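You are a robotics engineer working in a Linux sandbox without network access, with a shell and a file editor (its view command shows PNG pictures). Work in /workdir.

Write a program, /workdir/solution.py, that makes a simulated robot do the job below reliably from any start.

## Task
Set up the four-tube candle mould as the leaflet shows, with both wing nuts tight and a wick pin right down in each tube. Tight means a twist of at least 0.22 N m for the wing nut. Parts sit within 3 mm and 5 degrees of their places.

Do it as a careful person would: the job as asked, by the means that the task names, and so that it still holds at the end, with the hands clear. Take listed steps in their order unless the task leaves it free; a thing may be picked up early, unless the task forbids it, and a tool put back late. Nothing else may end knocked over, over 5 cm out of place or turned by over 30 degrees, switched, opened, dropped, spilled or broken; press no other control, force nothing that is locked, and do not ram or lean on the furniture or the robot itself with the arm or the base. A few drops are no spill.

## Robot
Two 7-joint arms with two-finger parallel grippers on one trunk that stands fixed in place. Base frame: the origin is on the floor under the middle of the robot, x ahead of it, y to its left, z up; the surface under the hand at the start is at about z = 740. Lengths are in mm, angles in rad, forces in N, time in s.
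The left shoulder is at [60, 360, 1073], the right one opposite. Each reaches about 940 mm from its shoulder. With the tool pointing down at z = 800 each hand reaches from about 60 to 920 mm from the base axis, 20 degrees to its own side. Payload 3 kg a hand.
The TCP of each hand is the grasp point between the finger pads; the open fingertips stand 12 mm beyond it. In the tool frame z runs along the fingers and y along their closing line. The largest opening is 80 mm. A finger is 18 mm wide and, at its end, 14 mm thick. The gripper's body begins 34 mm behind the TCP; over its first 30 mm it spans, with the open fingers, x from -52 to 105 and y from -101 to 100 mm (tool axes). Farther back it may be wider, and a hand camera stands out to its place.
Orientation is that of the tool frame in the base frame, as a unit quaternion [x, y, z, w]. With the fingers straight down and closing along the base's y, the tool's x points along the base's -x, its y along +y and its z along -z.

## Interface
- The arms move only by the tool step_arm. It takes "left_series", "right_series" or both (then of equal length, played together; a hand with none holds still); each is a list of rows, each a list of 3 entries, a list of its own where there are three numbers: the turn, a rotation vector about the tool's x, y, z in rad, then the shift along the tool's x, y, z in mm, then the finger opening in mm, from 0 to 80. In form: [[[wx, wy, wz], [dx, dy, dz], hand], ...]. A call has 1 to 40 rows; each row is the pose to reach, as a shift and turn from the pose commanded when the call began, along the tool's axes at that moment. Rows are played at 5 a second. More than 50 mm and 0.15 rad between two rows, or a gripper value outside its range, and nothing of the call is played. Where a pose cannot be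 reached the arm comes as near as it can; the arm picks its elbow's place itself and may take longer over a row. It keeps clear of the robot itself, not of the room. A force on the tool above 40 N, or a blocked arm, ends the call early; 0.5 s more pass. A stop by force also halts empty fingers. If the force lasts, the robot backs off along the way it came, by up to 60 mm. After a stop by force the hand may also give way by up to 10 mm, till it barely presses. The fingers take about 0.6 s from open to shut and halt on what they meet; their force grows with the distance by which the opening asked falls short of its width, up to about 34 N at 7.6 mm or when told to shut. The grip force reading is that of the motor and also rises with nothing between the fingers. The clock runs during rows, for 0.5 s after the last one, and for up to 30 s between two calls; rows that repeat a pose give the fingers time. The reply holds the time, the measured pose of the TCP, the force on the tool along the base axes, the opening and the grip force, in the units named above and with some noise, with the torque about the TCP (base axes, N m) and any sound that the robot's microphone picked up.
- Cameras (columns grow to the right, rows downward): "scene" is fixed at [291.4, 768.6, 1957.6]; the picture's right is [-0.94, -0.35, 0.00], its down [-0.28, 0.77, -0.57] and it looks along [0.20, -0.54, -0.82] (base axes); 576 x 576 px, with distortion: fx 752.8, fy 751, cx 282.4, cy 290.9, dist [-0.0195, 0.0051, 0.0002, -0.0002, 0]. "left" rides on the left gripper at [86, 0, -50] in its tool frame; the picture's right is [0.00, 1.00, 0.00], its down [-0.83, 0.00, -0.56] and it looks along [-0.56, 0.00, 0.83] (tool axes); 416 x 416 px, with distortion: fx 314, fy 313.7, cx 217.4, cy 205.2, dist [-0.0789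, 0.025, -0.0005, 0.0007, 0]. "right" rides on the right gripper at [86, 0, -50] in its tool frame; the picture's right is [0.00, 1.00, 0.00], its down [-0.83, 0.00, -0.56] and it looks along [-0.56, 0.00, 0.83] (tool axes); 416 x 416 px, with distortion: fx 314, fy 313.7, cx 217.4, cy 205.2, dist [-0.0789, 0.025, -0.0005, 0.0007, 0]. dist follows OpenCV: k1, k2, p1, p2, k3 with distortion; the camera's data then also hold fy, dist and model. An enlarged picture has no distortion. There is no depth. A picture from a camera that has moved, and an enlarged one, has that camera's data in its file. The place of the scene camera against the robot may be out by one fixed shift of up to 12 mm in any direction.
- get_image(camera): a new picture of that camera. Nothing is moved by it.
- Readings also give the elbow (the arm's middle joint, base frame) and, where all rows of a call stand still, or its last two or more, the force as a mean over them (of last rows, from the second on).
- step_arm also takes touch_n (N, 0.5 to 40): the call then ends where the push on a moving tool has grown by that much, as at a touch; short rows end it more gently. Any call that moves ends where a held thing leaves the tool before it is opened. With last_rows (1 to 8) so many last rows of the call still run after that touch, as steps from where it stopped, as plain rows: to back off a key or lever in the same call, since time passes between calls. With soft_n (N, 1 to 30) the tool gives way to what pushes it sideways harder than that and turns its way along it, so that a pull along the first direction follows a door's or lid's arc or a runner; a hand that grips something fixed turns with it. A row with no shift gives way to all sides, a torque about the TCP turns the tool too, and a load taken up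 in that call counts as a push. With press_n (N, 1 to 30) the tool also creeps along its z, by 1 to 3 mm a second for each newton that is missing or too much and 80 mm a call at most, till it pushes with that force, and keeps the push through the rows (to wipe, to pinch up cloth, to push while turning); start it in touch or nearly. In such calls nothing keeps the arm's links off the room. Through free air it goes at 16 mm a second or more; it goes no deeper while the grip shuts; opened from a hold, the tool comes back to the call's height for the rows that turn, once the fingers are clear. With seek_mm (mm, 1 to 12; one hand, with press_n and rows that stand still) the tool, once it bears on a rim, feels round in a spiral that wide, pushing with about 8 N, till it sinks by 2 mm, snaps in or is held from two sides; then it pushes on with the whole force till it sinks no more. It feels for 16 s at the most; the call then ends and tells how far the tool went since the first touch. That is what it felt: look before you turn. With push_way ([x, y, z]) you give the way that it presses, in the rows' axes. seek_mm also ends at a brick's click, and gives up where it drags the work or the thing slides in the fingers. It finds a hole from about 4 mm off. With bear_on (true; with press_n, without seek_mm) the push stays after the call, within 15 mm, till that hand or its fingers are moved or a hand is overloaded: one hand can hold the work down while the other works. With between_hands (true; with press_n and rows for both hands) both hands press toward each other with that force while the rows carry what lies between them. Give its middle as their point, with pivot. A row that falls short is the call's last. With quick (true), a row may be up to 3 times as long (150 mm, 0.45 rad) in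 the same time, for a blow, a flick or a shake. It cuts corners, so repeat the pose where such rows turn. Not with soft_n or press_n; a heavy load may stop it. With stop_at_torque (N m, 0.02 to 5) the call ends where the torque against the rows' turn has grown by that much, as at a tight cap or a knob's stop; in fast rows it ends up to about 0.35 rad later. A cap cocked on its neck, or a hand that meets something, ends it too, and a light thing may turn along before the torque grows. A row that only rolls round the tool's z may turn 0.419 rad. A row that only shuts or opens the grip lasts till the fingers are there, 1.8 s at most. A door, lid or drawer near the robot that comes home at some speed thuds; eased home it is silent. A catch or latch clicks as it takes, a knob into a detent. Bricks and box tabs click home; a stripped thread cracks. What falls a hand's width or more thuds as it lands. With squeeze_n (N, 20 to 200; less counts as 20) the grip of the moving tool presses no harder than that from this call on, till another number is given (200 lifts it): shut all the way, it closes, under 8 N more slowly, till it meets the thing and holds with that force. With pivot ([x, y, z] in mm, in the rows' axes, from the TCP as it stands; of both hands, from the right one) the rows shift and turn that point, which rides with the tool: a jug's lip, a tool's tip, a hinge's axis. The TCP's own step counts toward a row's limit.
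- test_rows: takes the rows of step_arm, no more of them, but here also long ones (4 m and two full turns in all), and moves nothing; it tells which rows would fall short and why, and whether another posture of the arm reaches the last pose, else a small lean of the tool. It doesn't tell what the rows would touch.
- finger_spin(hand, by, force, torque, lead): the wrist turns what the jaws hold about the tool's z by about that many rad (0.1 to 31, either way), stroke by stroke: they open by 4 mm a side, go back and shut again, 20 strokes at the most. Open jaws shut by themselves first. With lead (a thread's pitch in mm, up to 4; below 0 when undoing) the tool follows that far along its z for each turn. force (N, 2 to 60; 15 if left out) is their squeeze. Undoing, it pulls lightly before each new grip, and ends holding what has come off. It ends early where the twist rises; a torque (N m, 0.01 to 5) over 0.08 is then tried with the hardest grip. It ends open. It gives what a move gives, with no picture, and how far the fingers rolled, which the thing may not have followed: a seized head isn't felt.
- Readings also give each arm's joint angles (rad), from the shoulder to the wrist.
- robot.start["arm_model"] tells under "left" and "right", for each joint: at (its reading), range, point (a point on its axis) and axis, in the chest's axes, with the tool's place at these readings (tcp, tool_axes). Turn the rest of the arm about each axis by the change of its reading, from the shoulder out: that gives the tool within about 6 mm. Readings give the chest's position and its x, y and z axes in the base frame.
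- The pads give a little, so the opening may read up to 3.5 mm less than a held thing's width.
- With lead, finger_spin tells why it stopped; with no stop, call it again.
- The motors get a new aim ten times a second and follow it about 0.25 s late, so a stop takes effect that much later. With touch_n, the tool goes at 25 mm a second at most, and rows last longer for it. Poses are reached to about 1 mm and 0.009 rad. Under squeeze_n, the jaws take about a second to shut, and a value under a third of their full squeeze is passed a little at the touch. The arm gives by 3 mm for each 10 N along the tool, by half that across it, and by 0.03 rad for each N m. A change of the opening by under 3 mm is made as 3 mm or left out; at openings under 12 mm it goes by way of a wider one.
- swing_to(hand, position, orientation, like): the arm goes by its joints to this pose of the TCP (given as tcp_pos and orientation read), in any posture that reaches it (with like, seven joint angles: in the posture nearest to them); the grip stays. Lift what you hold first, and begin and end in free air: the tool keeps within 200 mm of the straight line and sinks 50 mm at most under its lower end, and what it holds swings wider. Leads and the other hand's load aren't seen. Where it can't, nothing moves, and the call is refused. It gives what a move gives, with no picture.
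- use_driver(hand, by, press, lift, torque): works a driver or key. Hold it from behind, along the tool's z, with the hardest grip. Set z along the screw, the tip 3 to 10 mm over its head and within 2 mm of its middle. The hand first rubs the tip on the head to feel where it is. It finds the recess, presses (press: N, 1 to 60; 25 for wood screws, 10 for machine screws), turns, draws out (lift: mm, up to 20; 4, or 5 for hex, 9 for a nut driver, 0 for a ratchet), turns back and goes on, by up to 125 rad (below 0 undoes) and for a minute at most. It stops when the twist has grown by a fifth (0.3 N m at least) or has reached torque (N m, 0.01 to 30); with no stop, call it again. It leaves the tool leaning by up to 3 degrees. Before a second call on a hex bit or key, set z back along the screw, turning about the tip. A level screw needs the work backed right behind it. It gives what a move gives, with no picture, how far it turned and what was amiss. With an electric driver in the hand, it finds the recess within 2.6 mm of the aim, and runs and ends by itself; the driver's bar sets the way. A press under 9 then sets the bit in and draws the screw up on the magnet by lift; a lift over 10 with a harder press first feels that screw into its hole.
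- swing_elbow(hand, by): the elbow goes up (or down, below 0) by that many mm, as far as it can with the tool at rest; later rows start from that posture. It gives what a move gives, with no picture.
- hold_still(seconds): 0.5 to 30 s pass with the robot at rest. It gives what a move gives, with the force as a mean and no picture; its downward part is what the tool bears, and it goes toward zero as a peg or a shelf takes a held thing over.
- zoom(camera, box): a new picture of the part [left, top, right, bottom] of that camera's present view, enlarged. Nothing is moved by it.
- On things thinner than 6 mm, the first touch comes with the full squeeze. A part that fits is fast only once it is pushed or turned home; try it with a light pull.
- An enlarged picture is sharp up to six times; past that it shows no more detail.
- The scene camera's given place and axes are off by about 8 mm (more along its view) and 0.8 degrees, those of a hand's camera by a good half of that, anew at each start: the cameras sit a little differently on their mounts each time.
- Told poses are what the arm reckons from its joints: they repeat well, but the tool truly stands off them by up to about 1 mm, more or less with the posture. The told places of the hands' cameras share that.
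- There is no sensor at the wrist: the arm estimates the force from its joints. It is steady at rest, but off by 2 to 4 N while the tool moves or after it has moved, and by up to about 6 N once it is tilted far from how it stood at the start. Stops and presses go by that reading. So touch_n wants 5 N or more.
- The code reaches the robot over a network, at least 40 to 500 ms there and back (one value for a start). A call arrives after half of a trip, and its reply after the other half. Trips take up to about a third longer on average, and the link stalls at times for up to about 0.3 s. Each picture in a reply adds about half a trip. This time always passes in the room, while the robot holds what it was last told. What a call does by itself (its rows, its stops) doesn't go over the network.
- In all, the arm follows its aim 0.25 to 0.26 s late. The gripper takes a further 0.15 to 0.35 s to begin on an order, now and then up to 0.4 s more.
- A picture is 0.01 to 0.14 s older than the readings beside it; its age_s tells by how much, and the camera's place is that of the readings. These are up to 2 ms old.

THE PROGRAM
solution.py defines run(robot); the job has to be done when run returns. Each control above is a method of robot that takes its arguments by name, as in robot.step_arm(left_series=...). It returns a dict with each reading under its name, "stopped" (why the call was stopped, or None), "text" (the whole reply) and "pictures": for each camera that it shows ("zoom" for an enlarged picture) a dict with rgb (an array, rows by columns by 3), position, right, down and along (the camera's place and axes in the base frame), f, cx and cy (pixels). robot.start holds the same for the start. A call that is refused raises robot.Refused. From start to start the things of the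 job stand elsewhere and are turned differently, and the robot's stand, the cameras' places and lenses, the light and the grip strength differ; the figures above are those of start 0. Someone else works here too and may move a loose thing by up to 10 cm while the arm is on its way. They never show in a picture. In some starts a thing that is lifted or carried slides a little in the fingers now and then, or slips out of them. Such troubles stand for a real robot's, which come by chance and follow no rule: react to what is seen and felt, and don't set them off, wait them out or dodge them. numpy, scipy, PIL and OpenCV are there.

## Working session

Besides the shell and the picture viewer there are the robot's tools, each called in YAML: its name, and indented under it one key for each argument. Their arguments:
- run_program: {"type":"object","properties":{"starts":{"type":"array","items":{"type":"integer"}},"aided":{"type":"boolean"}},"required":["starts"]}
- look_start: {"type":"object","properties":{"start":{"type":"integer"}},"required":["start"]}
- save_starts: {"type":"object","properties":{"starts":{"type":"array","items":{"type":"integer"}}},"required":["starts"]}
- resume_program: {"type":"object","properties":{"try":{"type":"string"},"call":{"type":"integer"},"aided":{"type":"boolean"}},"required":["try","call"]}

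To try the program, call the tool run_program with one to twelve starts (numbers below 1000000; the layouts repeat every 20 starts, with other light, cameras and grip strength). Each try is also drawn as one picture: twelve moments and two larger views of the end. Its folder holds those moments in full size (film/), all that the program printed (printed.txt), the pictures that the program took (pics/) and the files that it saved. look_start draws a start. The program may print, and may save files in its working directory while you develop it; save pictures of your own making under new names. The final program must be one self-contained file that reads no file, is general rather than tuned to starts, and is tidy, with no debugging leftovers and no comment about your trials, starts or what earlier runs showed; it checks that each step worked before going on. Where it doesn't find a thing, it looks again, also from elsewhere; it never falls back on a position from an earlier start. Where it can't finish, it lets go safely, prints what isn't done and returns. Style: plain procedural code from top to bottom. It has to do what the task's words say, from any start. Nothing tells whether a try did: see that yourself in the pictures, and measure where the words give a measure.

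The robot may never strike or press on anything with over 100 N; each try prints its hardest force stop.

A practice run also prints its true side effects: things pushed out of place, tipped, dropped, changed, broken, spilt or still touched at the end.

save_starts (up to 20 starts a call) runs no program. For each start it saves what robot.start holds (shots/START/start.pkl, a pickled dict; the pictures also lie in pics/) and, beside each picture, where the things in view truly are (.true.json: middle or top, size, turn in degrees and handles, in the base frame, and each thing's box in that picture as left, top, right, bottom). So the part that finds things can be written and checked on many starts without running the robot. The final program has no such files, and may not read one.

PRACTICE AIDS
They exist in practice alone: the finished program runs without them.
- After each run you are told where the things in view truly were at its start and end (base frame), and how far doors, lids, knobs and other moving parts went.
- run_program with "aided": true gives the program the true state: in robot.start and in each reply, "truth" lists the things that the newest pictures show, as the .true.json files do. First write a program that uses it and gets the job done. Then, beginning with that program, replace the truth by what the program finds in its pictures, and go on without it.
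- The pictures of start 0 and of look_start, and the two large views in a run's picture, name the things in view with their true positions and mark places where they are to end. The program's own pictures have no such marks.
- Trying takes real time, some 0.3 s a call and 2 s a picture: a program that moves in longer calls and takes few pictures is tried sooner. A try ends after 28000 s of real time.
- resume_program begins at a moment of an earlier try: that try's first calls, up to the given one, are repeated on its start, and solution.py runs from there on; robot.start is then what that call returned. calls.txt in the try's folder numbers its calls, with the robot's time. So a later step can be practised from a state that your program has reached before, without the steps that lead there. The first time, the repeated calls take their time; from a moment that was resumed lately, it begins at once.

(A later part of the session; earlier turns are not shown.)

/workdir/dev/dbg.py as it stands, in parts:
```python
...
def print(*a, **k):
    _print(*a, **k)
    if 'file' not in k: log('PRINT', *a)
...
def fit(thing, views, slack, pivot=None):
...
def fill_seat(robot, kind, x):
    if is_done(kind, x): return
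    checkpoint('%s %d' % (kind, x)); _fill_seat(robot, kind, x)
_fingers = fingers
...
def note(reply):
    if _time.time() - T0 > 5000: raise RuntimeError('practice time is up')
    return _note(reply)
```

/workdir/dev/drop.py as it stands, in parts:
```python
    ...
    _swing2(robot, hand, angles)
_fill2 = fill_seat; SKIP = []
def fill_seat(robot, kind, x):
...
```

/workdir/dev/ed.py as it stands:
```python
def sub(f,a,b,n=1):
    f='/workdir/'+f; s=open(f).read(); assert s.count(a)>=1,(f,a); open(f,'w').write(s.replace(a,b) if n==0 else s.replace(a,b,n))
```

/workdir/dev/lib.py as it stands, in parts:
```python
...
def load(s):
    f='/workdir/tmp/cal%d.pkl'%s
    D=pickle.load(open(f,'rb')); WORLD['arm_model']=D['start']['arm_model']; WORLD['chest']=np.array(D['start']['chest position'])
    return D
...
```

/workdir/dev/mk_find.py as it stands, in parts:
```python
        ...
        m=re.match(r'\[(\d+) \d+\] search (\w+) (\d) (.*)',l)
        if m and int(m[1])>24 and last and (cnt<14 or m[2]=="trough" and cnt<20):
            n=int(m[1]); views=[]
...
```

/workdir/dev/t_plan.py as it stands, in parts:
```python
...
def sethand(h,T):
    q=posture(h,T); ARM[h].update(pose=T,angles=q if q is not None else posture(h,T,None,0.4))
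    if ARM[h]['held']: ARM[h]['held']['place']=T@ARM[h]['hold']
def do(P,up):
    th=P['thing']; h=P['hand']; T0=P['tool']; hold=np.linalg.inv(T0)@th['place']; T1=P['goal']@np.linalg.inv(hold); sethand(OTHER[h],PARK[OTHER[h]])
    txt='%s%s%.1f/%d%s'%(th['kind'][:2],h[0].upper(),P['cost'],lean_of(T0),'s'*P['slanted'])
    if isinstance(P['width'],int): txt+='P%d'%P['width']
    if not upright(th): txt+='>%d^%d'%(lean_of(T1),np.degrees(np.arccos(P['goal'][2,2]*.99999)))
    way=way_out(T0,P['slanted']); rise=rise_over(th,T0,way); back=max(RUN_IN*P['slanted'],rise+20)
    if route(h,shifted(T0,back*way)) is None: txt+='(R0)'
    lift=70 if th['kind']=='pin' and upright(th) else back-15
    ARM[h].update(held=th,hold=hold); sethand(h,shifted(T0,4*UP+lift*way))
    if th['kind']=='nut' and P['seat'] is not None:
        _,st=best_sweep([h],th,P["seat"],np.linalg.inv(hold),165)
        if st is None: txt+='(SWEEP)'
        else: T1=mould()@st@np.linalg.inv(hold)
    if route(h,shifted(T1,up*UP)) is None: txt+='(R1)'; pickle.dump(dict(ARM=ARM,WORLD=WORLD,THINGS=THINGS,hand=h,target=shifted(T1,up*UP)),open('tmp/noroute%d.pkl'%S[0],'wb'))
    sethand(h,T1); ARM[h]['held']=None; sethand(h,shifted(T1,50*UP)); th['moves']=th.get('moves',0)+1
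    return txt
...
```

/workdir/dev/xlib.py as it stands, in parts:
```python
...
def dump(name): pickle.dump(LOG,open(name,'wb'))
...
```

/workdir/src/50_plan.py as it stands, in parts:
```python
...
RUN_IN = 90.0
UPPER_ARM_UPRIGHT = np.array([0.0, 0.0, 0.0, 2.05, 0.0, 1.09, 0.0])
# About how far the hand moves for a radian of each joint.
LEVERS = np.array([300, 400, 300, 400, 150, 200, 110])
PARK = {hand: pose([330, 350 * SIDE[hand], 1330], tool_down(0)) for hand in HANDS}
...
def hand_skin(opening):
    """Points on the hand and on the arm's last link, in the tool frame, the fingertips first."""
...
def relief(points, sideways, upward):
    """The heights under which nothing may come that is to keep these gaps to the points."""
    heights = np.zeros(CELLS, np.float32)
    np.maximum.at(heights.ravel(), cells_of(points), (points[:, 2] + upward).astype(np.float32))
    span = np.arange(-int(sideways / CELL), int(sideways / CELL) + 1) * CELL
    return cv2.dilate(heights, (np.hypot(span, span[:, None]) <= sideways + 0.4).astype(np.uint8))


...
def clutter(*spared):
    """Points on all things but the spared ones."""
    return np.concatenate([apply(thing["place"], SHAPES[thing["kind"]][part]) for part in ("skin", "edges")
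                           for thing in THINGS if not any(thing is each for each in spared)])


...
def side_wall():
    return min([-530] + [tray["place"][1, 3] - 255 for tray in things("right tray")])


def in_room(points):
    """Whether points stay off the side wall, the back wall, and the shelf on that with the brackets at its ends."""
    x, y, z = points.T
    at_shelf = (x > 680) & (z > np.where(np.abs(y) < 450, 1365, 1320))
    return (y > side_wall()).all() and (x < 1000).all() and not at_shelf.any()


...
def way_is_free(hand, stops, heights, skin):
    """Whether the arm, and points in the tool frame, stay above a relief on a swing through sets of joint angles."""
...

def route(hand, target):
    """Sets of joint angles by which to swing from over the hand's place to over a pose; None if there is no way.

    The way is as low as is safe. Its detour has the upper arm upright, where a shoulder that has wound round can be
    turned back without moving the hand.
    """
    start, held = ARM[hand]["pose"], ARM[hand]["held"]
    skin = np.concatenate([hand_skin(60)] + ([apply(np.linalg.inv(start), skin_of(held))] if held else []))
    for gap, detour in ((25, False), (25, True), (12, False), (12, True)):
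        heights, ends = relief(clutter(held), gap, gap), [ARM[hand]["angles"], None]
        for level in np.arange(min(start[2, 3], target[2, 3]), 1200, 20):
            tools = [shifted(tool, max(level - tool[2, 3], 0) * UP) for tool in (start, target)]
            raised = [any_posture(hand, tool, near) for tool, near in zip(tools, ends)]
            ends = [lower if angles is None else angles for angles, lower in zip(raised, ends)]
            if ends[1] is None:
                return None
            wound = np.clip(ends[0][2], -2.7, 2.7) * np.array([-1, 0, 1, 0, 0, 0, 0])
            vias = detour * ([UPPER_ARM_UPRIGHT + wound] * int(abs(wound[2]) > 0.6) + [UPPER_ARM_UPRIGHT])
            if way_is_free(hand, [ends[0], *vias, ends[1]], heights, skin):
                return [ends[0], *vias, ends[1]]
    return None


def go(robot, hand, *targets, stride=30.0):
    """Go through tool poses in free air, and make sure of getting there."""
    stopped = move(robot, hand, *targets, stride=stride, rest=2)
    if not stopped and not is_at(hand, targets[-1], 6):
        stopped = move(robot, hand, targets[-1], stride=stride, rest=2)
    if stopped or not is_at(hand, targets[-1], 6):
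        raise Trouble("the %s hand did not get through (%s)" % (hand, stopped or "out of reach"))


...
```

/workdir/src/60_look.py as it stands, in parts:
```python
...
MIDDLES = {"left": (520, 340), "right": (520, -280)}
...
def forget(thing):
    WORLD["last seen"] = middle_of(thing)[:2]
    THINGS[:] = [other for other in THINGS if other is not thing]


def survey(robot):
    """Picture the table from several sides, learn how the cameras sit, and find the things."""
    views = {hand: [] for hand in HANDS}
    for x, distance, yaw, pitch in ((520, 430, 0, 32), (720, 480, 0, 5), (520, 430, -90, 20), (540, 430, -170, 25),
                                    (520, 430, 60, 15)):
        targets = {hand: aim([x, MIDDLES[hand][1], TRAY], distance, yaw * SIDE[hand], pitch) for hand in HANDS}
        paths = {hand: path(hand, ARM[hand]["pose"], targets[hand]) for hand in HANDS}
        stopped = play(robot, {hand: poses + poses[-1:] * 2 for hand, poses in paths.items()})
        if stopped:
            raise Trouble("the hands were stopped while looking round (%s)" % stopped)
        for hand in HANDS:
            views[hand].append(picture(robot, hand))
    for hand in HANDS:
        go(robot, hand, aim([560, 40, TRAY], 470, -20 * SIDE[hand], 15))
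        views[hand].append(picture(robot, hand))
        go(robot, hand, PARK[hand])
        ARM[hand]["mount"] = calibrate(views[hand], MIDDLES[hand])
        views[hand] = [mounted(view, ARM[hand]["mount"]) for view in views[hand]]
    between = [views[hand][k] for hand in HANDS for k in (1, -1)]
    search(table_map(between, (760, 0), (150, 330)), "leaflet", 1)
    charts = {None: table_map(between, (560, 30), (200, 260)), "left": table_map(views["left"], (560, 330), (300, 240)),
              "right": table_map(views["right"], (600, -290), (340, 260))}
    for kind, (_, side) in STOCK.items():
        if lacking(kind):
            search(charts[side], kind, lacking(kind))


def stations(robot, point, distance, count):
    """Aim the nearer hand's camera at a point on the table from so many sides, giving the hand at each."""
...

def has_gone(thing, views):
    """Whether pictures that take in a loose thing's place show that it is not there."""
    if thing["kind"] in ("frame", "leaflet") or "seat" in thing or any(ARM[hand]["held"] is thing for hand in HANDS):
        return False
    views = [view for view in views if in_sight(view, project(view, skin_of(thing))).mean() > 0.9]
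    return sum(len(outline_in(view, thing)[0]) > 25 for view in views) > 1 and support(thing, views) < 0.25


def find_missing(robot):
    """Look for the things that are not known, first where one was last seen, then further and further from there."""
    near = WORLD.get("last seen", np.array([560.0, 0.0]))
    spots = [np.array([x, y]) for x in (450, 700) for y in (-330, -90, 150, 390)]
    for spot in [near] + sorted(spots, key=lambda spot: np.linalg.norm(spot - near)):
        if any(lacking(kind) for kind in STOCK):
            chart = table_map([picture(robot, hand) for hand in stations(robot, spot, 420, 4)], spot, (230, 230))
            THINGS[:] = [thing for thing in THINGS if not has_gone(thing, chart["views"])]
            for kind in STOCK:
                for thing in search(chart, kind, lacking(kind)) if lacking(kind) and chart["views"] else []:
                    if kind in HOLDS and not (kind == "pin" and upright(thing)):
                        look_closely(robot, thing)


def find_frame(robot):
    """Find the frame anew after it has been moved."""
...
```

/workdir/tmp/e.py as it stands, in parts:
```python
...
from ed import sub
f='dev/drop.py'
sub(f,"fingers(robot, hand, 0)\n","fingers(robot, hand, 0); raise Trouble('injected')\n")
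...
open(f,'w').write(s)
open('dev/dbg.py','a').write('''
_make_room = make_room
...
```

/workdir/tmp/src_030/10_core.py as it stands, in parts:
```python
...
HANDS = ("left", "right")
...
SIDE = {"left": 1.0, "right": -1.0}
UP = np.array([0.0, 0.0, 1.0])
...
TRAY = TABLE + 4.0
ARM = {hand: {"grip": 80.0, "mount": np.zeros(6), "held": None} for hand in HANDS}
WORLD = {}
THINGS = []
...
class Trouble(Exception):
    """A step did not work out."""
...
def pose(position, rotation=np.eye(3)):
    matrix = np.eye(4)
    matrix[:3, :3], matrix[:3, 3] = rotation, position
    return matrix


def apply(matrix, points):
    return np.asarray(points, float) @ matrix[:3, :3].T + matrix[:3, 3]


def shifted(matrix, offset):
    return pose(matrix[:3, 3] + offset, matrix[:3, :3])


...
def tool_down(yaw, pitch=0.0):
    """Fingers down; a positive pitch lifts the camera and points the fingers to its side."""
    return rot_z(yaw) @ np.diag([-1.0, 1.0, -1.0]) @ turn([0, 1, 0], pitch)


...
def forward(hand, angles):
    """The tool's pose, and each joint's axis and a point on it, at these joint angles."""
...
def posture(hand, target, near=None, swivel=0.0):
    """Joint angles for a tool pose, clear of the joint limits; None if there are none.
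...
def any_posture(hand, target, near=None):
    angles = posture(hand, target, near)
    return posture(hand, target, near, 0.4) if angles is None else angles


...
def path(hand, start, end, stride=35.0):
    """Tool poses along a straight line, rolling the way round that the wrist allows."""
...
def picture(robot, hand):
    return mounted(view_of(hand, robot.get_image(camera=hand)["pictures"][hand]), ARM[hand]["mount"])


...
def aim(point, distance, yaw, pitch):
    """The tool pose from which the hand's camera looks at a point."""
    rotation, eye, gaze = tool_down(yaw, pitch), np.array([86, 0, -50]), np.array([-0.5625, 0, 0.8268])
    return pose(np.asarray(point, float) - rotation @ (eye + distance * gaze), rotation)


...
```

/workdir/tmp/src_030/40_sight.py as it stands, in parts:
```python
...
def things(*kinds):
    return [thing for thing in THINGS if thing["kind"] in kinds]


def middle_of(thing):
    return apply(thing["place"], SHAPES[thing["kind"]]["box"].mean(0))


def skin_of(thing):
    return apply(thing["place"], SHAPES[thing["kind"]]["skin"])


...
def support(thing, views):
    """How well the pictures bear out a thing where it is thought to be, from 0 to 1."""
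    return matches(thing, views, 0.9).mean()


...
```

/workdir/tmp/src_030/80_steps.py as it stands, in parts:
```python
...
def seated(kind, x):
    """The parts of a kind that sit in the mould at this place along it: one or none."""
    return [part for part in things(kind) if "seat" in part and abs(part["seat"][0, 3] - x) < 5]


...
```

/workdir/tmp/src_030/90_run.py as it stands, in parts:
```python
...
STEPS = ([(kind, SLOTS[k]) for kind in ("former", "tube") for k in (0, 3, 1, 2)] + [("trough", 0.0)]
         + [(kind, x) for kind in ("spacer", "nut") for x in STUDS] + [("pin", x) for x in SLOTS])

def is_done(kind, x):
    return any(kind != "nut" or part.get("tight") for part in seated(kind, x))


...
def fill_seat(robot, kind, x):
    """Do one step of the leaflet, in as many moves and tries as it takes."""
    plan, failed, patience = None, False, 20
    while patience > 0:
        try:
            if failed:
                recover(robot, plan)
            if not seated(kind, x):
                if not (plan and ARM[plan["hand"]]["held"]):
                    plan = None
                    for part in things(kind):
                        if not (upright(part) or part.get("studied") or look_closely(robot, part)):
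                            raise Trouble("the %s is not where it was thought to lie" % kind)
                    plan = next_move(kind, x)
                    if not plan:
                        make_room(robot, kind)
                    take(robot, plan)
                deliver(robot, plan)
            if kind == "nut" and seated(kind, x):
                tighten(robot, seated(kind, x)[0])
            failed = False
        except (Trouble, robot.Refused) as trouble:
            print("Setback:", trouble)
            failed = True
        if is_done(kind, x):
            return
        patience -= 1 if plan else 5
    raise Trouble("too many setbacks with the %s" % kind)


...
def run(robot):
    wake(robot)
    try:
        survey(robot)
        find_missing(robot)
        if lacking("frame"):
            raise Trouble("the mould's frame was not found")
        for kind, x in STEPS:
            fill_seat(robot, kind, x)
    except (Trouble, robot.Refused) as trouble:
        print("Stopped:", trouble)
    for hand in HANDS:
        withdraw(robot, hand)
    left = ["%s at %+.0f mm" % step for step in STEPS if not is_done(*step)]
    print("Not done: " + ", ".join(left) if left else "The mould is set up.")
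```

```bash
cd /workdir && export OMP_NUM_THREADS=1 OPENBLAS_NUM_THREADS=1 && python3 - <<'E'
import sys; sys.path.insert(0,'dev')
from ed import sub
sub('src/60_look.py','''def has_gone(thing, views):
    """Whether pictures that take in a loose thing's place show that it is not there."""
    if thing["kind"] in ("frame", "leaflet") or "seat" in thing or any(ARM[hand]["held"] is thing for hand in HANDS):
        return False
''','''def lies_loose(thing):
    held = any(ARM[hand]["held"] is thing for hand in HANDS)
    return not (held or "seat" in thing or thing["kind"] in ("frame", "leaflet"))


def has_gone(thing, views):
    """Whether pictures that take in a thing's place show that it is not there."""
''')
sub('src/60_look.py','''if not has_gone(thing, chart["views"])]''','''if not (lies_loose(thing) and has_gone(thing, chart["views"]))]''')
s=open('src/60_look.py').read()
s+='''

def check_tubes(robot):
    """Make sure that no tube has been knocked off its former, before the trough shuts them in."""
    frame = things("frame")[0]
    views = [picture(robot, hand) for hand in stations(robot, middle_of(frame), 420, 3)]
    fit(frame, views, (2, 2, 0.5, 0, 0, 1))
    if has_gone(frame, views):
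        find_frame(robot)
        raise Trouble("the mould was not where it had been seen")
    gone = [tube for tube in things("tube") if has_gone(tube, views)]
    for tube in gone:
        forget(tube)
    if gone:
        find_missing(robot)
        raise Trouble("a tube is no longer in its seat")
'''
open('src/60_look.py','w').write(s)
sub('src/90_run.py','''def is_done(kind, x):
    return any(kind != "nut" or part.get("tight") for part in seated(kind, x))
''','''def steps_left():
    return [(kind, x) for kind, x in STEPS if not any(kind != "nut" or part.get("tight") for part in seated(kind, x))]
''')
sub('src/90_run.py','''    """Do one step of the leaflet, in as many moves and tries as it takes."""''','''    """Do one step of the leaflet, in as many moves and tries as it takes, unless an earlier one has come undone."""''')
sub('src/90_run.py','''                    plan = None
                    for part''','''                    plan = None
                    if kind == "trough":
                        check_tubes(robot)
                    for part''')
sub('src/90_run.py','''        if is_done(kind, x):
            return''','''        if steps_left()[:1] != [(kind, x)]:
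            return''')
sub('src/90_run.py','''        for kind, x in STEPS:
            fill_seat(robot, kind, x)
''','''        for _ in range(2 * len(STEPS)):
            if steps_left():
                fill_seat(robot, *steps_left()[0])
''')
sub('src/90_run.py','''for step in STEPS if not is_done(*step)]''','''for step in steps_left()]''')
sub('dev/dbg.py','''    if is_done(kind, x): return
''','')
s=open('dev/drop.py').read(); s=s[:s.index('_fill2 = fill_seat')]; open('dev/drop.py','w').write(s)
E
awk 'length>120' src/*.py; dev/build.sh; (time python3 dev/t_plan.py "range(20)") 2>&1 | sort -n | cut -c1-250
```

```text
2004 solution.py
Still running in the background as job /tmp/bash_jobs.1000/1f41147d1a06 (pid 9259).
```

```bash
cd /workdir; ps aux | grep t_plan | head -5; cat /tmp/bash_jobs.1000/1f41147d1a06/stdout
```

```text
agent     9613  0.0  0.0   4320  2644 ?        S    20:32   0:00 grep t_plan
2004 solution.py
```

```bash
cd /workdir && python3 - <<'E'
import sys; sys.path.insert(0,'dev')
from ed import sub
sub('src/60_look.py','''    if has_gone(frame, views):
''','''    if np.mean([support(former, views) for former in things("former")]) < 0.4:
''')
E
sleep 420; cat /tmp/bash_jobs.1000/1f41147d1a06/stdout
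```

```text
2004 solution.py
```

```bash
cat /tmp/bash_jobs.1000/1f41147d1a06/stdout
```

```text
2004 solution.py



                       ~~~~~^^^^^^^^^^^^^^^^^^^^^^^^^
                    ~~~~^^^^^^^^^^^^^^^
                    ~~~~~~~^^^
           ~~~~~~~~~~~~~~~~~~~~~~~~~~~~~~~~~~~~~~~~~~~~~~~~~~~~~~~^^
       ~~~~~^^^^^^^^^^^^^^^^^^^^^
    if route(h,shifted(T1,up*UP)) is None: txt+='(R1)'; pickle.dump(dict(ARM=ARM,WORLD=WORLD,THINGS=THINGS,hand=h,target=shifted(T1,up*UP)),open('tmp/noroute%d.pkl'%S[0],'wb'))
    raise self._value
    result = (True, func(*args, **kwds))
    return list(map(*args))
    return self._map_async(func, iterable, mapstar, chunksize).get()
    tx=do(P,SEATS[kind][1]+32); th['seat']=P['seat']; th['place']=mould()@th['seat']
    with Pool(2) as p: p.map(one,eval(sys.argv[1]),1)
    wound = np.clip(ends[0][2], -2.7, 2.7) * np.array([-1, 0, 1, 0, 0, 0, 0])
  File "/workdir/dev/t_plan.py", line 21, in do
  File "/workdir/dev/t_plan.py", line 44, in one
  File "/workdir/dev/t_plan.py", line 55, in <module>
  File "/workdir/src/50_plan.py", line 170, in route
"""
"""
0 202s ~spR7.7/12sP18 nuR2.2/12 nuR6.0/0 ~piR6.3/6>80^0
The above exception was the direct cause of the following exception:
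Traceback (most recent call last):
Traceback (most recent call last):
TypeError: 'NoneType' object is not subscriptable
TypeError: 'NoneType' object is not subscriptable
multiprocessing.pool.RemoteTraceback: 
real	34m7.353s
sys	0m3.181s
user	63m32.676s
1 135s nuL8.2/12s ~nuR11.0/12sP12>10^89 ~nuR12.2/37>27^24 nuL4.4/0 ~piR11.4/16>89^0
2 263s ~spR12.0/23sP18 nuR4.1/21 nuR9.8/0s ~piR19.2/12P37>3^89 ~piR5.9/14>76^0
3 234s ~spR13.2/12sP18 ~nuR22.6/23sP38>23^86 nuR7.0/0 ~nuR10.6/20s>48^18 nuR0.6/6 ~piR11.6/0P3>2^89 ~piR8.3/42>48^0
4 154s spR10.8/12 nuR3.7/20 ~nuR12.7/24sP12>21^89 ~nuR10.4/37>27^24 nuR1.1/6
5 117s spR9.7/20s nuR9.9/0s ~nuR20.5/44s>27^18 nuR1.8/12
6 130s nuR3.7/20 ~nuR10.6/0P12>5^89 ~nuR10.4/37>27^24 nuR0.6/6 ~piR7.5/45>47^0
7 108s nuR2.8/12 nuR8.6/0s ~piR7.3/2>89^0
8 126s nuR4.1/21 nuR9.7/0s ~piR6.4/7>80^0
9 349s ~foL7.1/23P40 ~spL16.3/23sP18 nuR2.2/12 nuR6.0/0 ~piR10.8/0P3>4^89 ~piR8.5/23>65^0
10 164s nuR5.1/21 nuR9.9/0s ~piR19.9/12P3>12^94 ~piR8.8/36>58^0
11 195s spR8.6/6 spL11.5/12s nuR8.5/0s ~nuR11.4/12P12>10^89 ~nuR10.2/24>48^18 nuL6.0/6 ~piR7.2/3>89^0(R1)
12 382s ~spR2.4/12 spL7.4/6(R0) nuR5.5/6s ~nuR9.0/41>27^18 nuL4.2/0 ~piR11.2/12P13>9^89 ~piR9.1/41>48^0 piL4.8/12(R0)(R1)
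13 264s spR10.1/5 ~spL10.0/6(R0) nuR2.9/0 nuR6.8/0 ~piR15.8/2>89^0
14 242s ~spL12.9/20s nuR3.6/12 nuR9.8/0 ~piR7.5/7>80^0
16 192s ~trR7.7/0P56 nuR3.3/12 nuR8.5/0s
17 163s nuR3.6/12 nuR6.9/0 ~piR18.0/0P3>0^86 ~piR5.3/20>65^0
18 138s foL11.4/0s foL11.6/6 nuR2.5/12 nuR7.5/0
19 234s ~spR9.6/12sP18 nuL9.3/20 ~nuR9.3/0P12>2^89 ~nuR11.0/37>27^24 nuR0.6/6 ~piR17.5/12P38>13^89 ~piR7.9/32>58^0
```

```bash
cd /workdir && export OMP_NUM_THREADS=1 OPENBLAS_NUM_THREADS=1 && cat dev/why_route.py; ls -la tmp/noroute*; for f in tmp/noroute11.pkl tmp/noroute12.pkl; do timeout 200 python3 dev/why_route.py $f | tail -30; done
```

```text
import sys; sys.path.insert(0,'dev')
from lib import *
S=pickle.load(open(sys.argv[1],'rb')); ARM.update(S['ARM']); WORLD.update(S['WORLD']); THINGS[:]=S['THINGS']; hand=S['hand']; target=S['target']
start, held = ARM[hand]["pose"], ARM[hand]["held"]
print(hand,'start',start[:3,3],'lean %.0f yaw %.0f'%(lean_of(start),tool_yaw(hand,start)),start[:3,2],'target',target[:3,3],'lean %.0f yaw %.0f'%(lean_of(target),tool_yaw(hand,target)),target[:3,2], ARM[hand]['angles'],'wall',side_wall())
skin = np.concatenate([hand_skin(60)] + ([apply(np.linalg.inv(start), skin_of(held))] if held else []))
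heights=relief(clutter(held),12,12)
for detour in (False,True):
  ends=[ARM[hand]['angles'],None]
  for level in np.arange(min(start[2, 3], target[2, 3]), 1200, 20):
    tools = [shifted(tool, max(level - tool[2, 3], 0) * UP) for tool in (start, target)]
    ends = [any_posture(hand, tool, near) for tool, near in zip(tools, ends)]
    if ends[0] is None or ends[1] is None: print('no posture',level,[e is None for e in ends]); break
    stops=[ends[0]]+[UPPER_ARM_UPRIGHT]*detour+[ends[1]]; o=''
    for first,last in zip(stops,stops[1:]):
        between = np.linspace(first, last, int(np.abs((last - first) * LEVERS).sum() / 36) + 2)
        T = np.array([forward(hand, angles)[0] for angles in between])
        chord = np.linspace(T[0, :3, 3], T[-1, :3, 3], len(T))
        for tool,a in zip(T,between):
            p=apply(tool,skin); A=arm_skin(hand,a)
            o+='c' if not clear_of(heights,p) else 'r' if not in_room(p) else 'f' if p[:,2].min()<=TRAY+20 else 'a' if not clear_of(heights,A) else 'R' if not in_room(A) else '.'
        o+=' dev %.0f sink %.0f|'%(np.linalg.norm(T[:, :3, 3] - chord, axis=1).max(),chord[:, 2].min()-T[:, 2, 3].min())
    if int(level)//20%3==0: print(int(detour),'%.0f'%level,o)
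print(ends)
-rw-r--r-- 1 agent agent  9492 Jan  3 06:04 tmp/noroute0.pkl
-rw-r--r-- 1 agent agent  9976 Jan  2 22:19 tmp/noroute1.pkl
-rw-r--r-- 1 agent agent  9502 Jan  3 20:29 tmp/noroute11.pkl
-rw-r--r-- 1 agent agent 10004 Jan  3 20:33 tmp/noroute12.pkl
-rw-r--r-- 1 agent agent  9329 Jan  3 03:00 tmp/noroute14.pkl
-rw-r--r-- 1 agent agent  9329 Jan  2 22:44 tmp/noroute15.pkl
-rw-r--r-- 1 agent agent  9329 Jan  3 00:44 tmp/noroute7.pkl
-rw-r--r-- 1 agent agent  9982 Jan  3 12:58 tmp/noroute74.pkl
-rw-r--r-- 1 agent agent  9329 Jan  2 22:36 tmp/noroute8.pkl
right start [ 724.76 -344.62  778.82] lean 4 yaw 117 [-0.03  0.06 -1.  ] target [ 552.81   59.1  1060.52] lean 90 yaw 146 [ 0.83 -0.56 -0.  ] [ 0.01  0.78  0.    1.7   0.09  0.7  -2.1 ] wall -530
0 799 ....................ccccccccc. dev 63 sink 0|
0 859 ....................ccccccc. dev 61 sink 0|
0 919 ....................ccccc. dev 60 sink 8|
0 979 .....................cccc. dev 59 sink 23|
0 1039 ......................cc.. dev 58 sink 43|
0 1099 rrrrrr.................... dev 59 sink 50|
0 1159 rrrrrrrrrrrr.............. dev 60 sink 48|
1 799 ...................... dev 25 sink 0|..........................c... dev 68 sink 34|
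1 859 .................... dev 17 sink 0|..........................c... dev 68 sink 34|
1 919 ................... dev 12 sink 0|..........................c... dev 68 sink 34|
1 979 ...............r.. dev 8 sink 0|..........................c... dev 68 sink 34|
1 1039 ..........rrrrrr.. dev 6 sink 0|..........................c... dev 68 sink 34|
1 1099 rrrrrrrrrrrrrrrrrr.. dev 6 sink 0|............................. dev 70 sink 36|
1 1159 rrrrrrrrrrrrrrrrrrrr.. dev 9 sink 0|............................. dev 72 sink 18|
[array([ 0.01,  0.39,  0.  ,  1.21,  0.06,  1.58, -2.04]), array([ 1.04,  0.29,  0.  ,  1.78, -1.54,  1.62, -1.07])]
left start [719.78 178.63 982.75] lean 12 yaw -113 [ 0.08  0.19 -0.98] target [ 717.34  176.8  1062.76] lean 12 yaw 7 [-0.21 -0.02 -0.98] [ 0.31  0.49  0.    1.63 -0.24  1.02 -1.53] wall -530
0 1023 ccccccccccc.....r dev 6 sink 0|
0 1083 rrrrrrrrrrrrrrrrr dev 4 sink 2|
0 1143 rrrrrrrrrrrrrrrrrrr dev 4 sink 1|
1 1023 ccccc.......rrrrrr.. dev 15 sink 0|..rrrrrrrrrrrrrrrrrrrrr dev 21 sink 0|
1 1083 rrrrrrrrrrrrrrrrrrrr.. dev 14 sink 0|..rrrrrrrrrrrrrrrrrrrrrr dev 22 sink 0|
1 1143 rrrrrrrrrrrrrrrrrrrrrr.. dev 16 sink 0|..rrrrrrrrrrrrrrrrrrrrrrrrrr dev 30 sink 0|
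[array([ 0.33,  0.41,  0.  ,  1.23, -0.21,  1.48, -1.63]), array([0.25, 0.72, 0.  , 0.68, 0.08, 1.94, 0.39])]
```

```bash
cd /workdir && export OMP_NUM_THREADS=1 OPENBLAS_NUM_THREADS=1 && python3 - <<'E'
import sys; sys.path.insert(0,'dev')
from ed import sub
sub('src/50_plan.py','''def in_room(points):
    """Whether points stay off the side wall, the back wall, and the shelf on that with the brackets at its ends."""
    x, y, z = points.T
    at_shelf = (x > 680) & (z > np.where(np.abs(y) < 450, 1365, 1320))
    return (y > side_wall()).all() and (x < 1000).all() and not at_shelf.any()
''','''def off_shelf(points):
    """Whether points stay off the shelf over the table's back, and the brackets at its ends."""
    x, y, z = points.T
    return ((x < 680) | (z < np.where(np.abs(y) < 450, 1372, 1330))).all()


def in_room(points):
    return (points[:, 1] > side_wall()).all() and (points[:, 0] < 1000).all() and off_shelf(points)
''')
sub('src/50_plan.py','''    for gap, detour in ((25, False), (25, True), (12, False), (12, True)):
        heights, ends = relief(clutter(held), gap, gap), [ARM[hand]["angles"], None]
        for level in np.arange(min(start[2, 3], target[2, 3]), 1200, 20):
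            tools = [shifted(tool, max(level - tool[2, 3], 0) * UP) for tool in (start, target)]
            raised = [any_posture(hand, tool, near) for tool, near in zip(tools, ends)]
            ends = [lower if angles is None else angles for angles, lower in zip(raised, ends)]
''','''    for (gap, headroom), detour in product(((25, 45), (12, 45), (10, 2)), (False, True)):
        heights, ends = relief(clutter(held), gap, gap), [ARM[hand]["angles"], None]
        for level in np.arange(min(start[2, 3], target[2, 3]), 1200, min(gap, 20)):
            tools = [shifted(tool, max(level - tool[2, 3], 0) * UP) for tool in (start, target)]
            raised = [any_posture(hand, tool, near) if near is None or off_shelf(apply(tool, skin) + headroom * UP)
                      else None for tool, near in zip(tools, ends)]
            ends = [lower if angles is None else angles for angles, lower in zip(raised, ends)]
''')
sub('dev/t_plan.py',"""is None: txt+='(R0)'""","""is None: txt+='(R0)'; pickle.dump(dict(ARM=ARM,WORLD=WORLD,THINGS=THINGS,hand=h,target=shifted(T0,back*way)),open('tmp/noroute%da%s.pkl'%(S[0],th['kind']),'wb'))""")
sub('dev/t_plan.py',"""    q=posture(h,T); ARM[h].update(pose=T,angles=q if q is not None else posture(h,T,None,0.4))""","""    q=any_posture(h,T)
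    if q is None: q=any_posture(h,T,ARM[h]['angles']); print('  harness: no nominal posture',S[0],h,T[:3,3],q,flush=True)
    if q is None: T=PARK[h]; q=posture(h,T)
    ARM[h].update(pose=T,angles=q)""")
E
cat > tmp/rt.py <<'E'
import sys; sys.path.insert(0,'dev')
from lib import *
for f in sys.argv[1:]:
    S=pickle.load(open(f,'rb')); ARM.update(S['ARM']); WORLD.update(S['WORLD']); THINGS[:]=S['THINGS']; hand=S['hand']; target=S['target']
    t0=time.time(); r=route(hand,target); print(f,r and [forward(hand,q)[0][:3,3].round() for q in r],'%.0fs'%(time.time()-t0))
E
python3 tmp/rt.py tmp/noroute11.pkl tmp/noroute12.pkl; timeout 520 python3 dev/t_plan.py "[12,13,15,11]" spacer,pin
```

```text
tmp/noroute11.pkl [array([ 724., -345., 1019.]), array([ 553.,   59., 1119.])] 0s
tmp/noroute12.pkl [array([ 720.,  179., 1043.]), array([ 717.,  177., 1063.])] 0s
13 165s spR10.1/5 ~spL10.0/6 ~piR15.8/2>89^0
12 251s ~spR2.4/12 spL7.4/6(R0) ~piR11.2/12P13>9^89 ~piR9.9/41>48^0
15 150s spR9.5/6 ~spR5.5/0P18 ~piR24.6/0P3>2^89 ~piR14.2/0>89^0
11 67s spR8.6/6 spL11.5/12s ~piR7.2/3>89^0
```

```bash
cd /workdir && export OMP_NUM_THREADS=1 OPENBLAS_NUM_THREADS=1 && python3 dev/why_route.py tmp/noroute12aspacer.pkl; grep -h "TAKE spacer" runs/*_start{12,32,52,72}/log.txt; grep -c "NO ROUTE" runs/02[3-9]*/log.txt runs/030*/log.txt | grep -v ":0"
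```

```text
left start [ 330.  350. 1330.] lean 0 yaw 0 [ 0.  0. -1.] target [ 681.52 -157.5   793.88] lean 6 yaw -45 [ 0.07 -0.07 -0.99] [ 0.04 -0.79  0.    2.09 -0.    1.84  0.04] wall -530
0 794 .....................rrrrrrrrrrrr............... dev 204 sink 0|
0 854 ......................rrrrrrrrrrr............. dev 186 sink 0|
0 914 ......................rrrrrrrrrrrrr......... dev 173 sink 0|
0 974 .......................rrrrrrrrrrrrrrr...... dev 164 sink 0|
0 1034 ........................rrrrrrrrrrrrrrrrrrr... dev 164 sink 0|
no posture 1053.8750189138282 [False, True]
1 794 ............... dev 37 sink 0|................................... dev 102 sink 0|
1 854 ............... dev 37 sink 0|................................. dev 93 sink 0|
1 914 ............... dev 37 sink 0|..rr........................... dev 87 sink 0|
1 974 ............... dev 37 sink 0|..rrrrrrr....................... dev 85 sink 0|
1 1034 ............... dev 37 sink 0|..rrrrrrrrrrrrrrrrrrrrrrr........... dev 92 sink 0|
no posture 1053.8750189138282 [False, True]
[array([ 0.04, -0.79,  0.  ,  2.09, -0.  ,  1.84,  0.04]), None]
[192 418] TAKE spacer right cost 5.6 lean 6 yaw 75  open 32 [ 709.33 -228.84  760.15] to seat
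[210 470] TAKE spacer right cost 2.9 lean 12 yaw 105  open 32 [ 665.46 -243.82  759.06] to rest [ 682.   -157.98  744.  ] tip 0
[225 528] TAKE spacer left cost 7.4 lean 6 yaw -45  open 32 [ 681.52 -157.5   760.46] to seat
[223 469] TAKE spacer right cost 5.5 lean 6 yaw 90  open 26 [ 708.25 -238.96  761.04] to seat
[242 533] TAKE spacer right cost 3.6 lean 12 yaw 105  open 32 [ 663.59 -239.87  760.36] to rest [ 682.   -159.98  744.  ] tip 0
[258 592] TAKE spacer left cost 7.5 lean 6 yaw -45  open 32 [ 681.52 -159.5   760.46] to seat
[195 428] TAKE spacer right cost 5.7 lean 6 yaw 75  open 26 [ 709.77 -226.99  759.89] to seat
[213 489] TAKE spacer right cost 3.2 lean 12 yaw 105  open 32 [ 665.19 -243.73  761.5 ] to rest [ 682.   -157.98  744.  ] tip 0
[228 550] TAKE spacer left cost 7.4 lean 6 yaw -46  open 32 [ 681.53 -157.5   760.46] to seat
[197 379] TAKE spacer right cost 5.9 lean 12 yaw 75  open 26 [ 710.38 -228.52  759.73] to seat
[215 441] TAKE spacer right cost 2.8 lean 12 yaw 105  open 32 [ 665.38 -241.24  760.98] to rest [ 682.   -157.98  744.  ] tip 0
[230 499] TAKE spacer left cost 7.4 lean 6 yaw -46  open 32 [ 681.53 -157.5   760.46] to seat
runs/023_start41/log.txt:12
runs/023_start55/log.txt:3
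runs/024_start29/log.txt:1
runs/024_start32/log.txt:3
runs/024_start61/log.txt:1
runs/025_start40/log.txt:1
runs/025_start52/log.txt:3
runs/028_start115/log.txt:3
runs/028_start43/log.txt:1
runs/028_start53/log.txt:1
runs/028_start72/log.txt:2
runs/029_start63/log.txt:6
runs/029_start65/log.txt:7
runs/029_start69/log.txt:3
runs/029_start74/log.txt:6
runs/029_start76/log.txt:57
runs/029_start78/log.txt:2
runs/029_start79/log.txt:5
runs/030_start60/log.txt:1
runs/030_start62/log.txt:2
runs/030_start63/log.txt:7
runs/030_start66/log.txt:24
```

```bash
cd /workdir && export OMP_NUM_THREADS=1 OPENBLAS_NUM_THREADS=1 && python3 - <<'E'
import sys; sys.path.insert(0,'dev')
from ed import sub
sub('src/50_plan.py','''UPPER_ARM_UPRIGHT = np.array([0.0, 0.0, 0.0, 2.05, 0.0, 1.09, 0.0])
''','')
s=open('src/50_plan.py').read()
a=s.index('def route(hand, target):'); b=s.index('def go(robot')
s=s[:a]+'''def detour(angles, elbow):
    """Postures with the upper arm upright, where a shoulder that has wound round turns back without moving the hand."""
    windings = (np.clip(angles[2], -2.7, 2.7), 0) if abs(angles[2]) > 0.6 else (0,)
    return [np.array([-wound, 0, wound, elbow, 0, np.pi - elbow, 0]) for wound in windings]


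def route(hand, target):
    """Sets of joint angles by which to swing, as low as is safe, to over a pose; None if there is no way."""
    start, held = ARM[hand]["pose"], ARM[hand]["held"]
    skin = np.concatenate([hand_skin(60)] + ([apply(np.linalg.inv(start), skin_of(held))] if held else []))
    for (gap, headroom), elbow in product(((25, 45), (12, 45), (10, 2)), (None, 2.15, 2.05)):
        heights, ends = relief(clutter(held), gap, gap), [ARM[hand]["angles"], None]
        for level in np.arange(min(start[2, 3], target[2, 3]), 1200, min(gap, 20)):
            tools = [shifted(tool, max(level - tool[2, 3], 0) * UP) for tool in (start, target)]
            raised = [any_posture(hand, tool, near) if near is None or off_shelf(apply(tool, skin) + headroom * UP)
                      else None for tool, near in zip(tools, ends)]
            ends = [lower if angles is None else angles for angles, lower in zip(raised, ends)]
            if ends[1] is None:
                return None
            stops = [ends[0], *(detour(ends[0], elbow) if elbow else []), ends[1]]
            if way_is_free(hand, stops, heights, skin):
                return stops
    return None


'''+s[b:]
open('src/50_plan.py','w').write(s)
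E
echo "UPPER_ARM_UPRIGHT = np.array([0.0, 0.0, 0.0, 2.15, 0.0, 0.99, 0.0])" >> dev/lib.py
python3 tmp/rt.py tmp/noroute11.pkl tmp/noroute12.pkl tmp/noroute12aspacer.pkl $(ls runs/028*/noroute*pkl runs/025*/noroute*pkl)
cat > tmp/surv.py <<'E'
import sys; sys.path.insert(0,'dev')
from lib import *
for s in range(20):
    st=pickle.load(open('shots/%d/start.pkl'%s,'rb')); WORLD['arm_model']=st['arm_model']; WORLD['chest']=np.array(st['chest position']); note(st); o=[]
    for hand in HANDS:
        T=ARM[hand]['pose']; P=[T]
        for t in [aim([x, MIDDLES[hand][1], TRAY], d, yaw * SIDE[hand], p) for x,d,yaw,p in ((520, 430, 0, 32), (720, 480, 0, 5), (520, 430, -90, 20), (540, 430, -170, 25),(520, 430, 60, 15))]+[aim([560, 40, TRAY], 470, -20 * SIDE[hand], 15),PARK[hand]]:
            P+=path(hand,P[-1],t)
        X=np.concatenate([apply(T,hand_skin(80)) for T in P]); o.append((round(X[X[:,2]>1365][:,0].max()),round(X[X[:,0]>680][:,2].max())))
    print(s,o)
E
python3 tmp/surv.py | head -8
```

```text
tmp/noroute11.pkl [array([ 724., -345., 1019.]), array([ 553.,   59., 1119.])] 1s
tmp/noroute12.pkl [array([ 720.,  179., 1043.]), array([ 717.,  177., 1063.])] 0s
tmp/noroute12aspacer.pkl [array([ 330.,  350., 1330.]), array([ 597.,  360., 1041.]), array([ 681., -157.,  814.])] 1s
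runs/025_start40/noroute_0544.pkl None 0s
runs/025_start52/noroute_0554.pkl None 0s
runs/025_start52/noroute_0623.pkl None 0s
runs/025_start52/noroute_0637.pkl None 0s
runs/028_start115/noroute_0081.pkl None 0s
runs/028_start115/noroute_0082.pkl None 0s
runs/028_start115/noroute_0083.pkl None 0s
runs/028_start43/noroute_0053.pkl None 0s
runs/028_start53/noroute_0579.pkl None 0s
runs/028_start72/noroute_0607.pkl None 0s
runs/028_start72/noroute_0656.pkl None 0s
0 [(690, 1381), (690, 1381)]
1 [(690, 1381), (690, 1381)]
2 [(690, 1381), (690, 1381)]
3 [(690, 1381), (692, 1381)]
4 [(690, 1381), (728, 1411)]
5 [(690, 1381), (690, 1381)]
6 [(690, 1381), (690, 1381)]
7 [(690, 1381), (690, 1381)]
```

```bash
cd /workdir && export OMP_NUM_THREADS=1 OPENBLAS_NUM_THREADS=1 && sed -i "s/print(s,o)/print(s,o,st['left_tcp_pos'],st['right_tcp_pos'])/" tmp/surv.py && python3 tmp/surv.py; python3 - <<'E'
import json,glob
for r in ('runs/022_start24','runs/023_start44','runs/030_start64'):
    f=glob.glob(r+'/pics/000_right*.json'); print(r,f and json.load(open(f[0]))['position'])
E
python3 - <<'E'
import sys; sys.path.insert(0,'dev')
from lib import *
for x,d,yaw,p in ((520, 430, 0, 32), (720, 480, 0, 5), (520, 430, -90, 20), (540, 430, -170, 25),(520, 430, 60, 15),(560,470,-20,15)):
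    T=aim([x,0,TRAY],d,yaw,p); X=apply(T,hand_skin(80)); print(T[:3,3],X[X[:,2]>1350].max(0))
E
```

```text
0 [(690, 1381), (690, 1381)] [554.3, 299.8, 1000.7] [580.4, -225.0, 1012.7]
1 [(690, 1381), (690, 1381)] [498.9, 259.6, 1026.6] [612.8, -202.5, 1016.6]
2 [(690, 1381), (690, 1381)] [513.4, 164.3, 1036.1] [546.7, -253.2, 1074.0]
3 [(690, 1381), (692, 1381)] [589.0, 199.2, 1060.0] [583.2, -251.9, 1088.3]
4 [(690, 1381), (728, 1411)] [546.2, 280.5, 1084.3] [613.3, -246.3, 1128.9]
5 [(690, 1381), (690, 1381)] [536.9, 201.7, 1074.7] [573.4, -200.0, 1041.9]
6 [(690, 1381), (690, 1381)] [568.0, 333.9, 1019.2] [498.6, -205.8, 1051.0]
7 [(690, 1381), (690, 1381)] [608.5, 316.8, 1034.0] [488.2, -179.1, 1002.0]
8 [(690, 1381), (690, 1381)] [527.8, 223.5, 1086.2] [536.6, -240.8, 1086.8]
9 [(690, 1381), (690, 1381)] [533.5, 254.1, 1017.0] [613.9, -188.6, 1008.6]
10 [(690, 1381), (690, 1381)] [622.1, 308.3, 1064.3] [500.1, -241.0, 1024.5]
11 [(690, 1381), (690, 1381)] [642.3, 263.9, 1001.2] [633.6, -233.7, 993.0]
12 [(690, 1381), (710, 1387)] [475.5, 233.2, 1043.1] [613.6, -227.2, 1098.0]
13 [(690, 1381), (690, 1381)] [478.1, 305.4, 1080.8] [521.4, -104.0, 1078.0]
14 [(690, 1381), (690, 1381)] [491.0, 266.0, 1089.4] [548.3, -167.8, 989.2]
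15 [(690, 1381), (690, 1381)] [485.2, 180.8, 1029.8] [540.4, -280.7, 1050.5]
16 [(690, 1381), (690, 1381)] [527.7, 157.3, 1108.8] [507.1, -238.7, 1054.3]
17 [(696, 1381), (690, 1381)] [590.5, 231.9, 1094.2] [467.5, -296.0, 1058.9]
18 [(690, 1381), (690, 1381)] [578.3, 275.5, 1076.9] [528.8, -121.1, 1057.8]
19 [(690, 1381), (690, 1381)] [548.3, 342.0, 1018.2] [617.3, -262.1, 1053.3]
runs/022_start24 [525.7, -285.4, 1137.4]
runs/023_start44 [530.2, -203.0, 1167.0]
runs/030_start64 [420.1, -259.0, 1149.7]
[ 549.71    0.   1085.7 ] [ 687.62   52.99 1369.15]
[ 566.93    0.   1105.58] [ 650.68   58.   1407.5 ]
[ 520.     41.98 1084.41] [ 578.      6.53 1384.28]
[ 551.97    2.11 1086.77] [ 492.32   38.52 1381.37]
[ 484.26  -61.91 1079.46] [ 580.33   61.4  1382.31]
[ 480.44   28.96 1117.23] [ 609.12   65.74 1420.08]
```

```bash
cd /workdir && export OMP_NUM_THREADS=1 OPENBLAS_NUM_THREADS=1 && python3 - <<'E'
import sys; sys.path.insert(0,'dev')
from ed import sub
sub('src/60_look.py','''    views = {hand: [] for hand in HANDS}
''','''    views = {hand: [] for hand in HANDS}
    for hand in HANDS:
        go(robot, hand, pose([*MIDDLES[hand], 1060], tool_down(0)))
''')
E
sed -i 's/int(m\[1\])>24/int(m[1])>26/; s/prev=22/prev=24/' dev/mk_find.py
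awk 'length>120' src/*.py; cat src/20_calibrate.py | sed -n 40,80p; dev/build.sh dbg; rm -rf tmp/src_031; cp -r src tmp/src_031
```

```text
            wide = half + reach
            match = cv2.matchTemplate(maps[k][row - wide:row + wide + 1, column - wide:column + wide + 1], patch,
                                      cv2.TM_CCOEFF_NORMED)
            _, best, _, (i, j) = cv2.minMaxLoc(match)
            if not seen[k][row, column] or best < 0.85 or min(i, j) == 0 or max(i, j) == 2 * reach:
                continue
            peak = match[j - 1:j + 2, i - 1:i + 2]
            skew = (peak[2, 2] + peak[0, 0] - peak[0, 2] - peak[2, 0]) / 4
            bend = np.array([[np.diff(peak[1], 2)[0], skew], [skew, np.diff(peak[:, 1], 2)[0]]])
            if np.linalg.eigvalsh(bend)[1] < -0.04:
                fine = np.linalg.solve(bend, [(peak[1, 0] - peak[1, 2]) / 2, (peak[0, 1] - peak[2, 1]) / 2])
                track[k] = project(view, [xs[column] + i - reach + fine[0], ys[row] + j - reach + fine[1], TRAY])
        if np.isfinite(track[:, 0]).sum() >= 3:
            tracks.append(track)
    return np.array(tracks)


def speck_errors(mount, views, tracks):
    """How far, in pixels, the rays to each speck miss the point that lies nearest to them all."""
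    views = [mounted(view, mount) for view in views]
    seen = np.isfinite(tracks[..., 0])
    ways = np.stack([rays(view, np.nan_to_num(tracks[:, k], nan=200.0)) for k, view in enumerate(views)], 1)
    across = (np.eye(3) - ways[..., None] * ways[..., None, :]) * seen[..., None, None]
    eyes = np.array([view["camera"][:3, 3] for view in views])
    points = np.linalg.solve(across.sum(1), np.einsum("ijkl,jl->ik", across, eyes)[..., None])[..., 0]
    return (np.stack([project(view, points) for view in views], 1) - tracks)[seen].ravel()


def calibrate(views, middle):
    """The camera's offset on its mount, from specks that several views share."""
    mount = np.zeros(6)
    for reach in (22, 5, 3):
        tracks = follow_specks([mounted(view, mount) for view in views], middle, reach)
        if len(tracks) < 12:
            raise Trouble("the hand's camera shows too little to tell how it is mounted")
        mount = least_squares(speck_errors, mount, loss="cauchy", f_scale=0.3, args=(views, tracks)).x
    return mount
2120 solution.py
```

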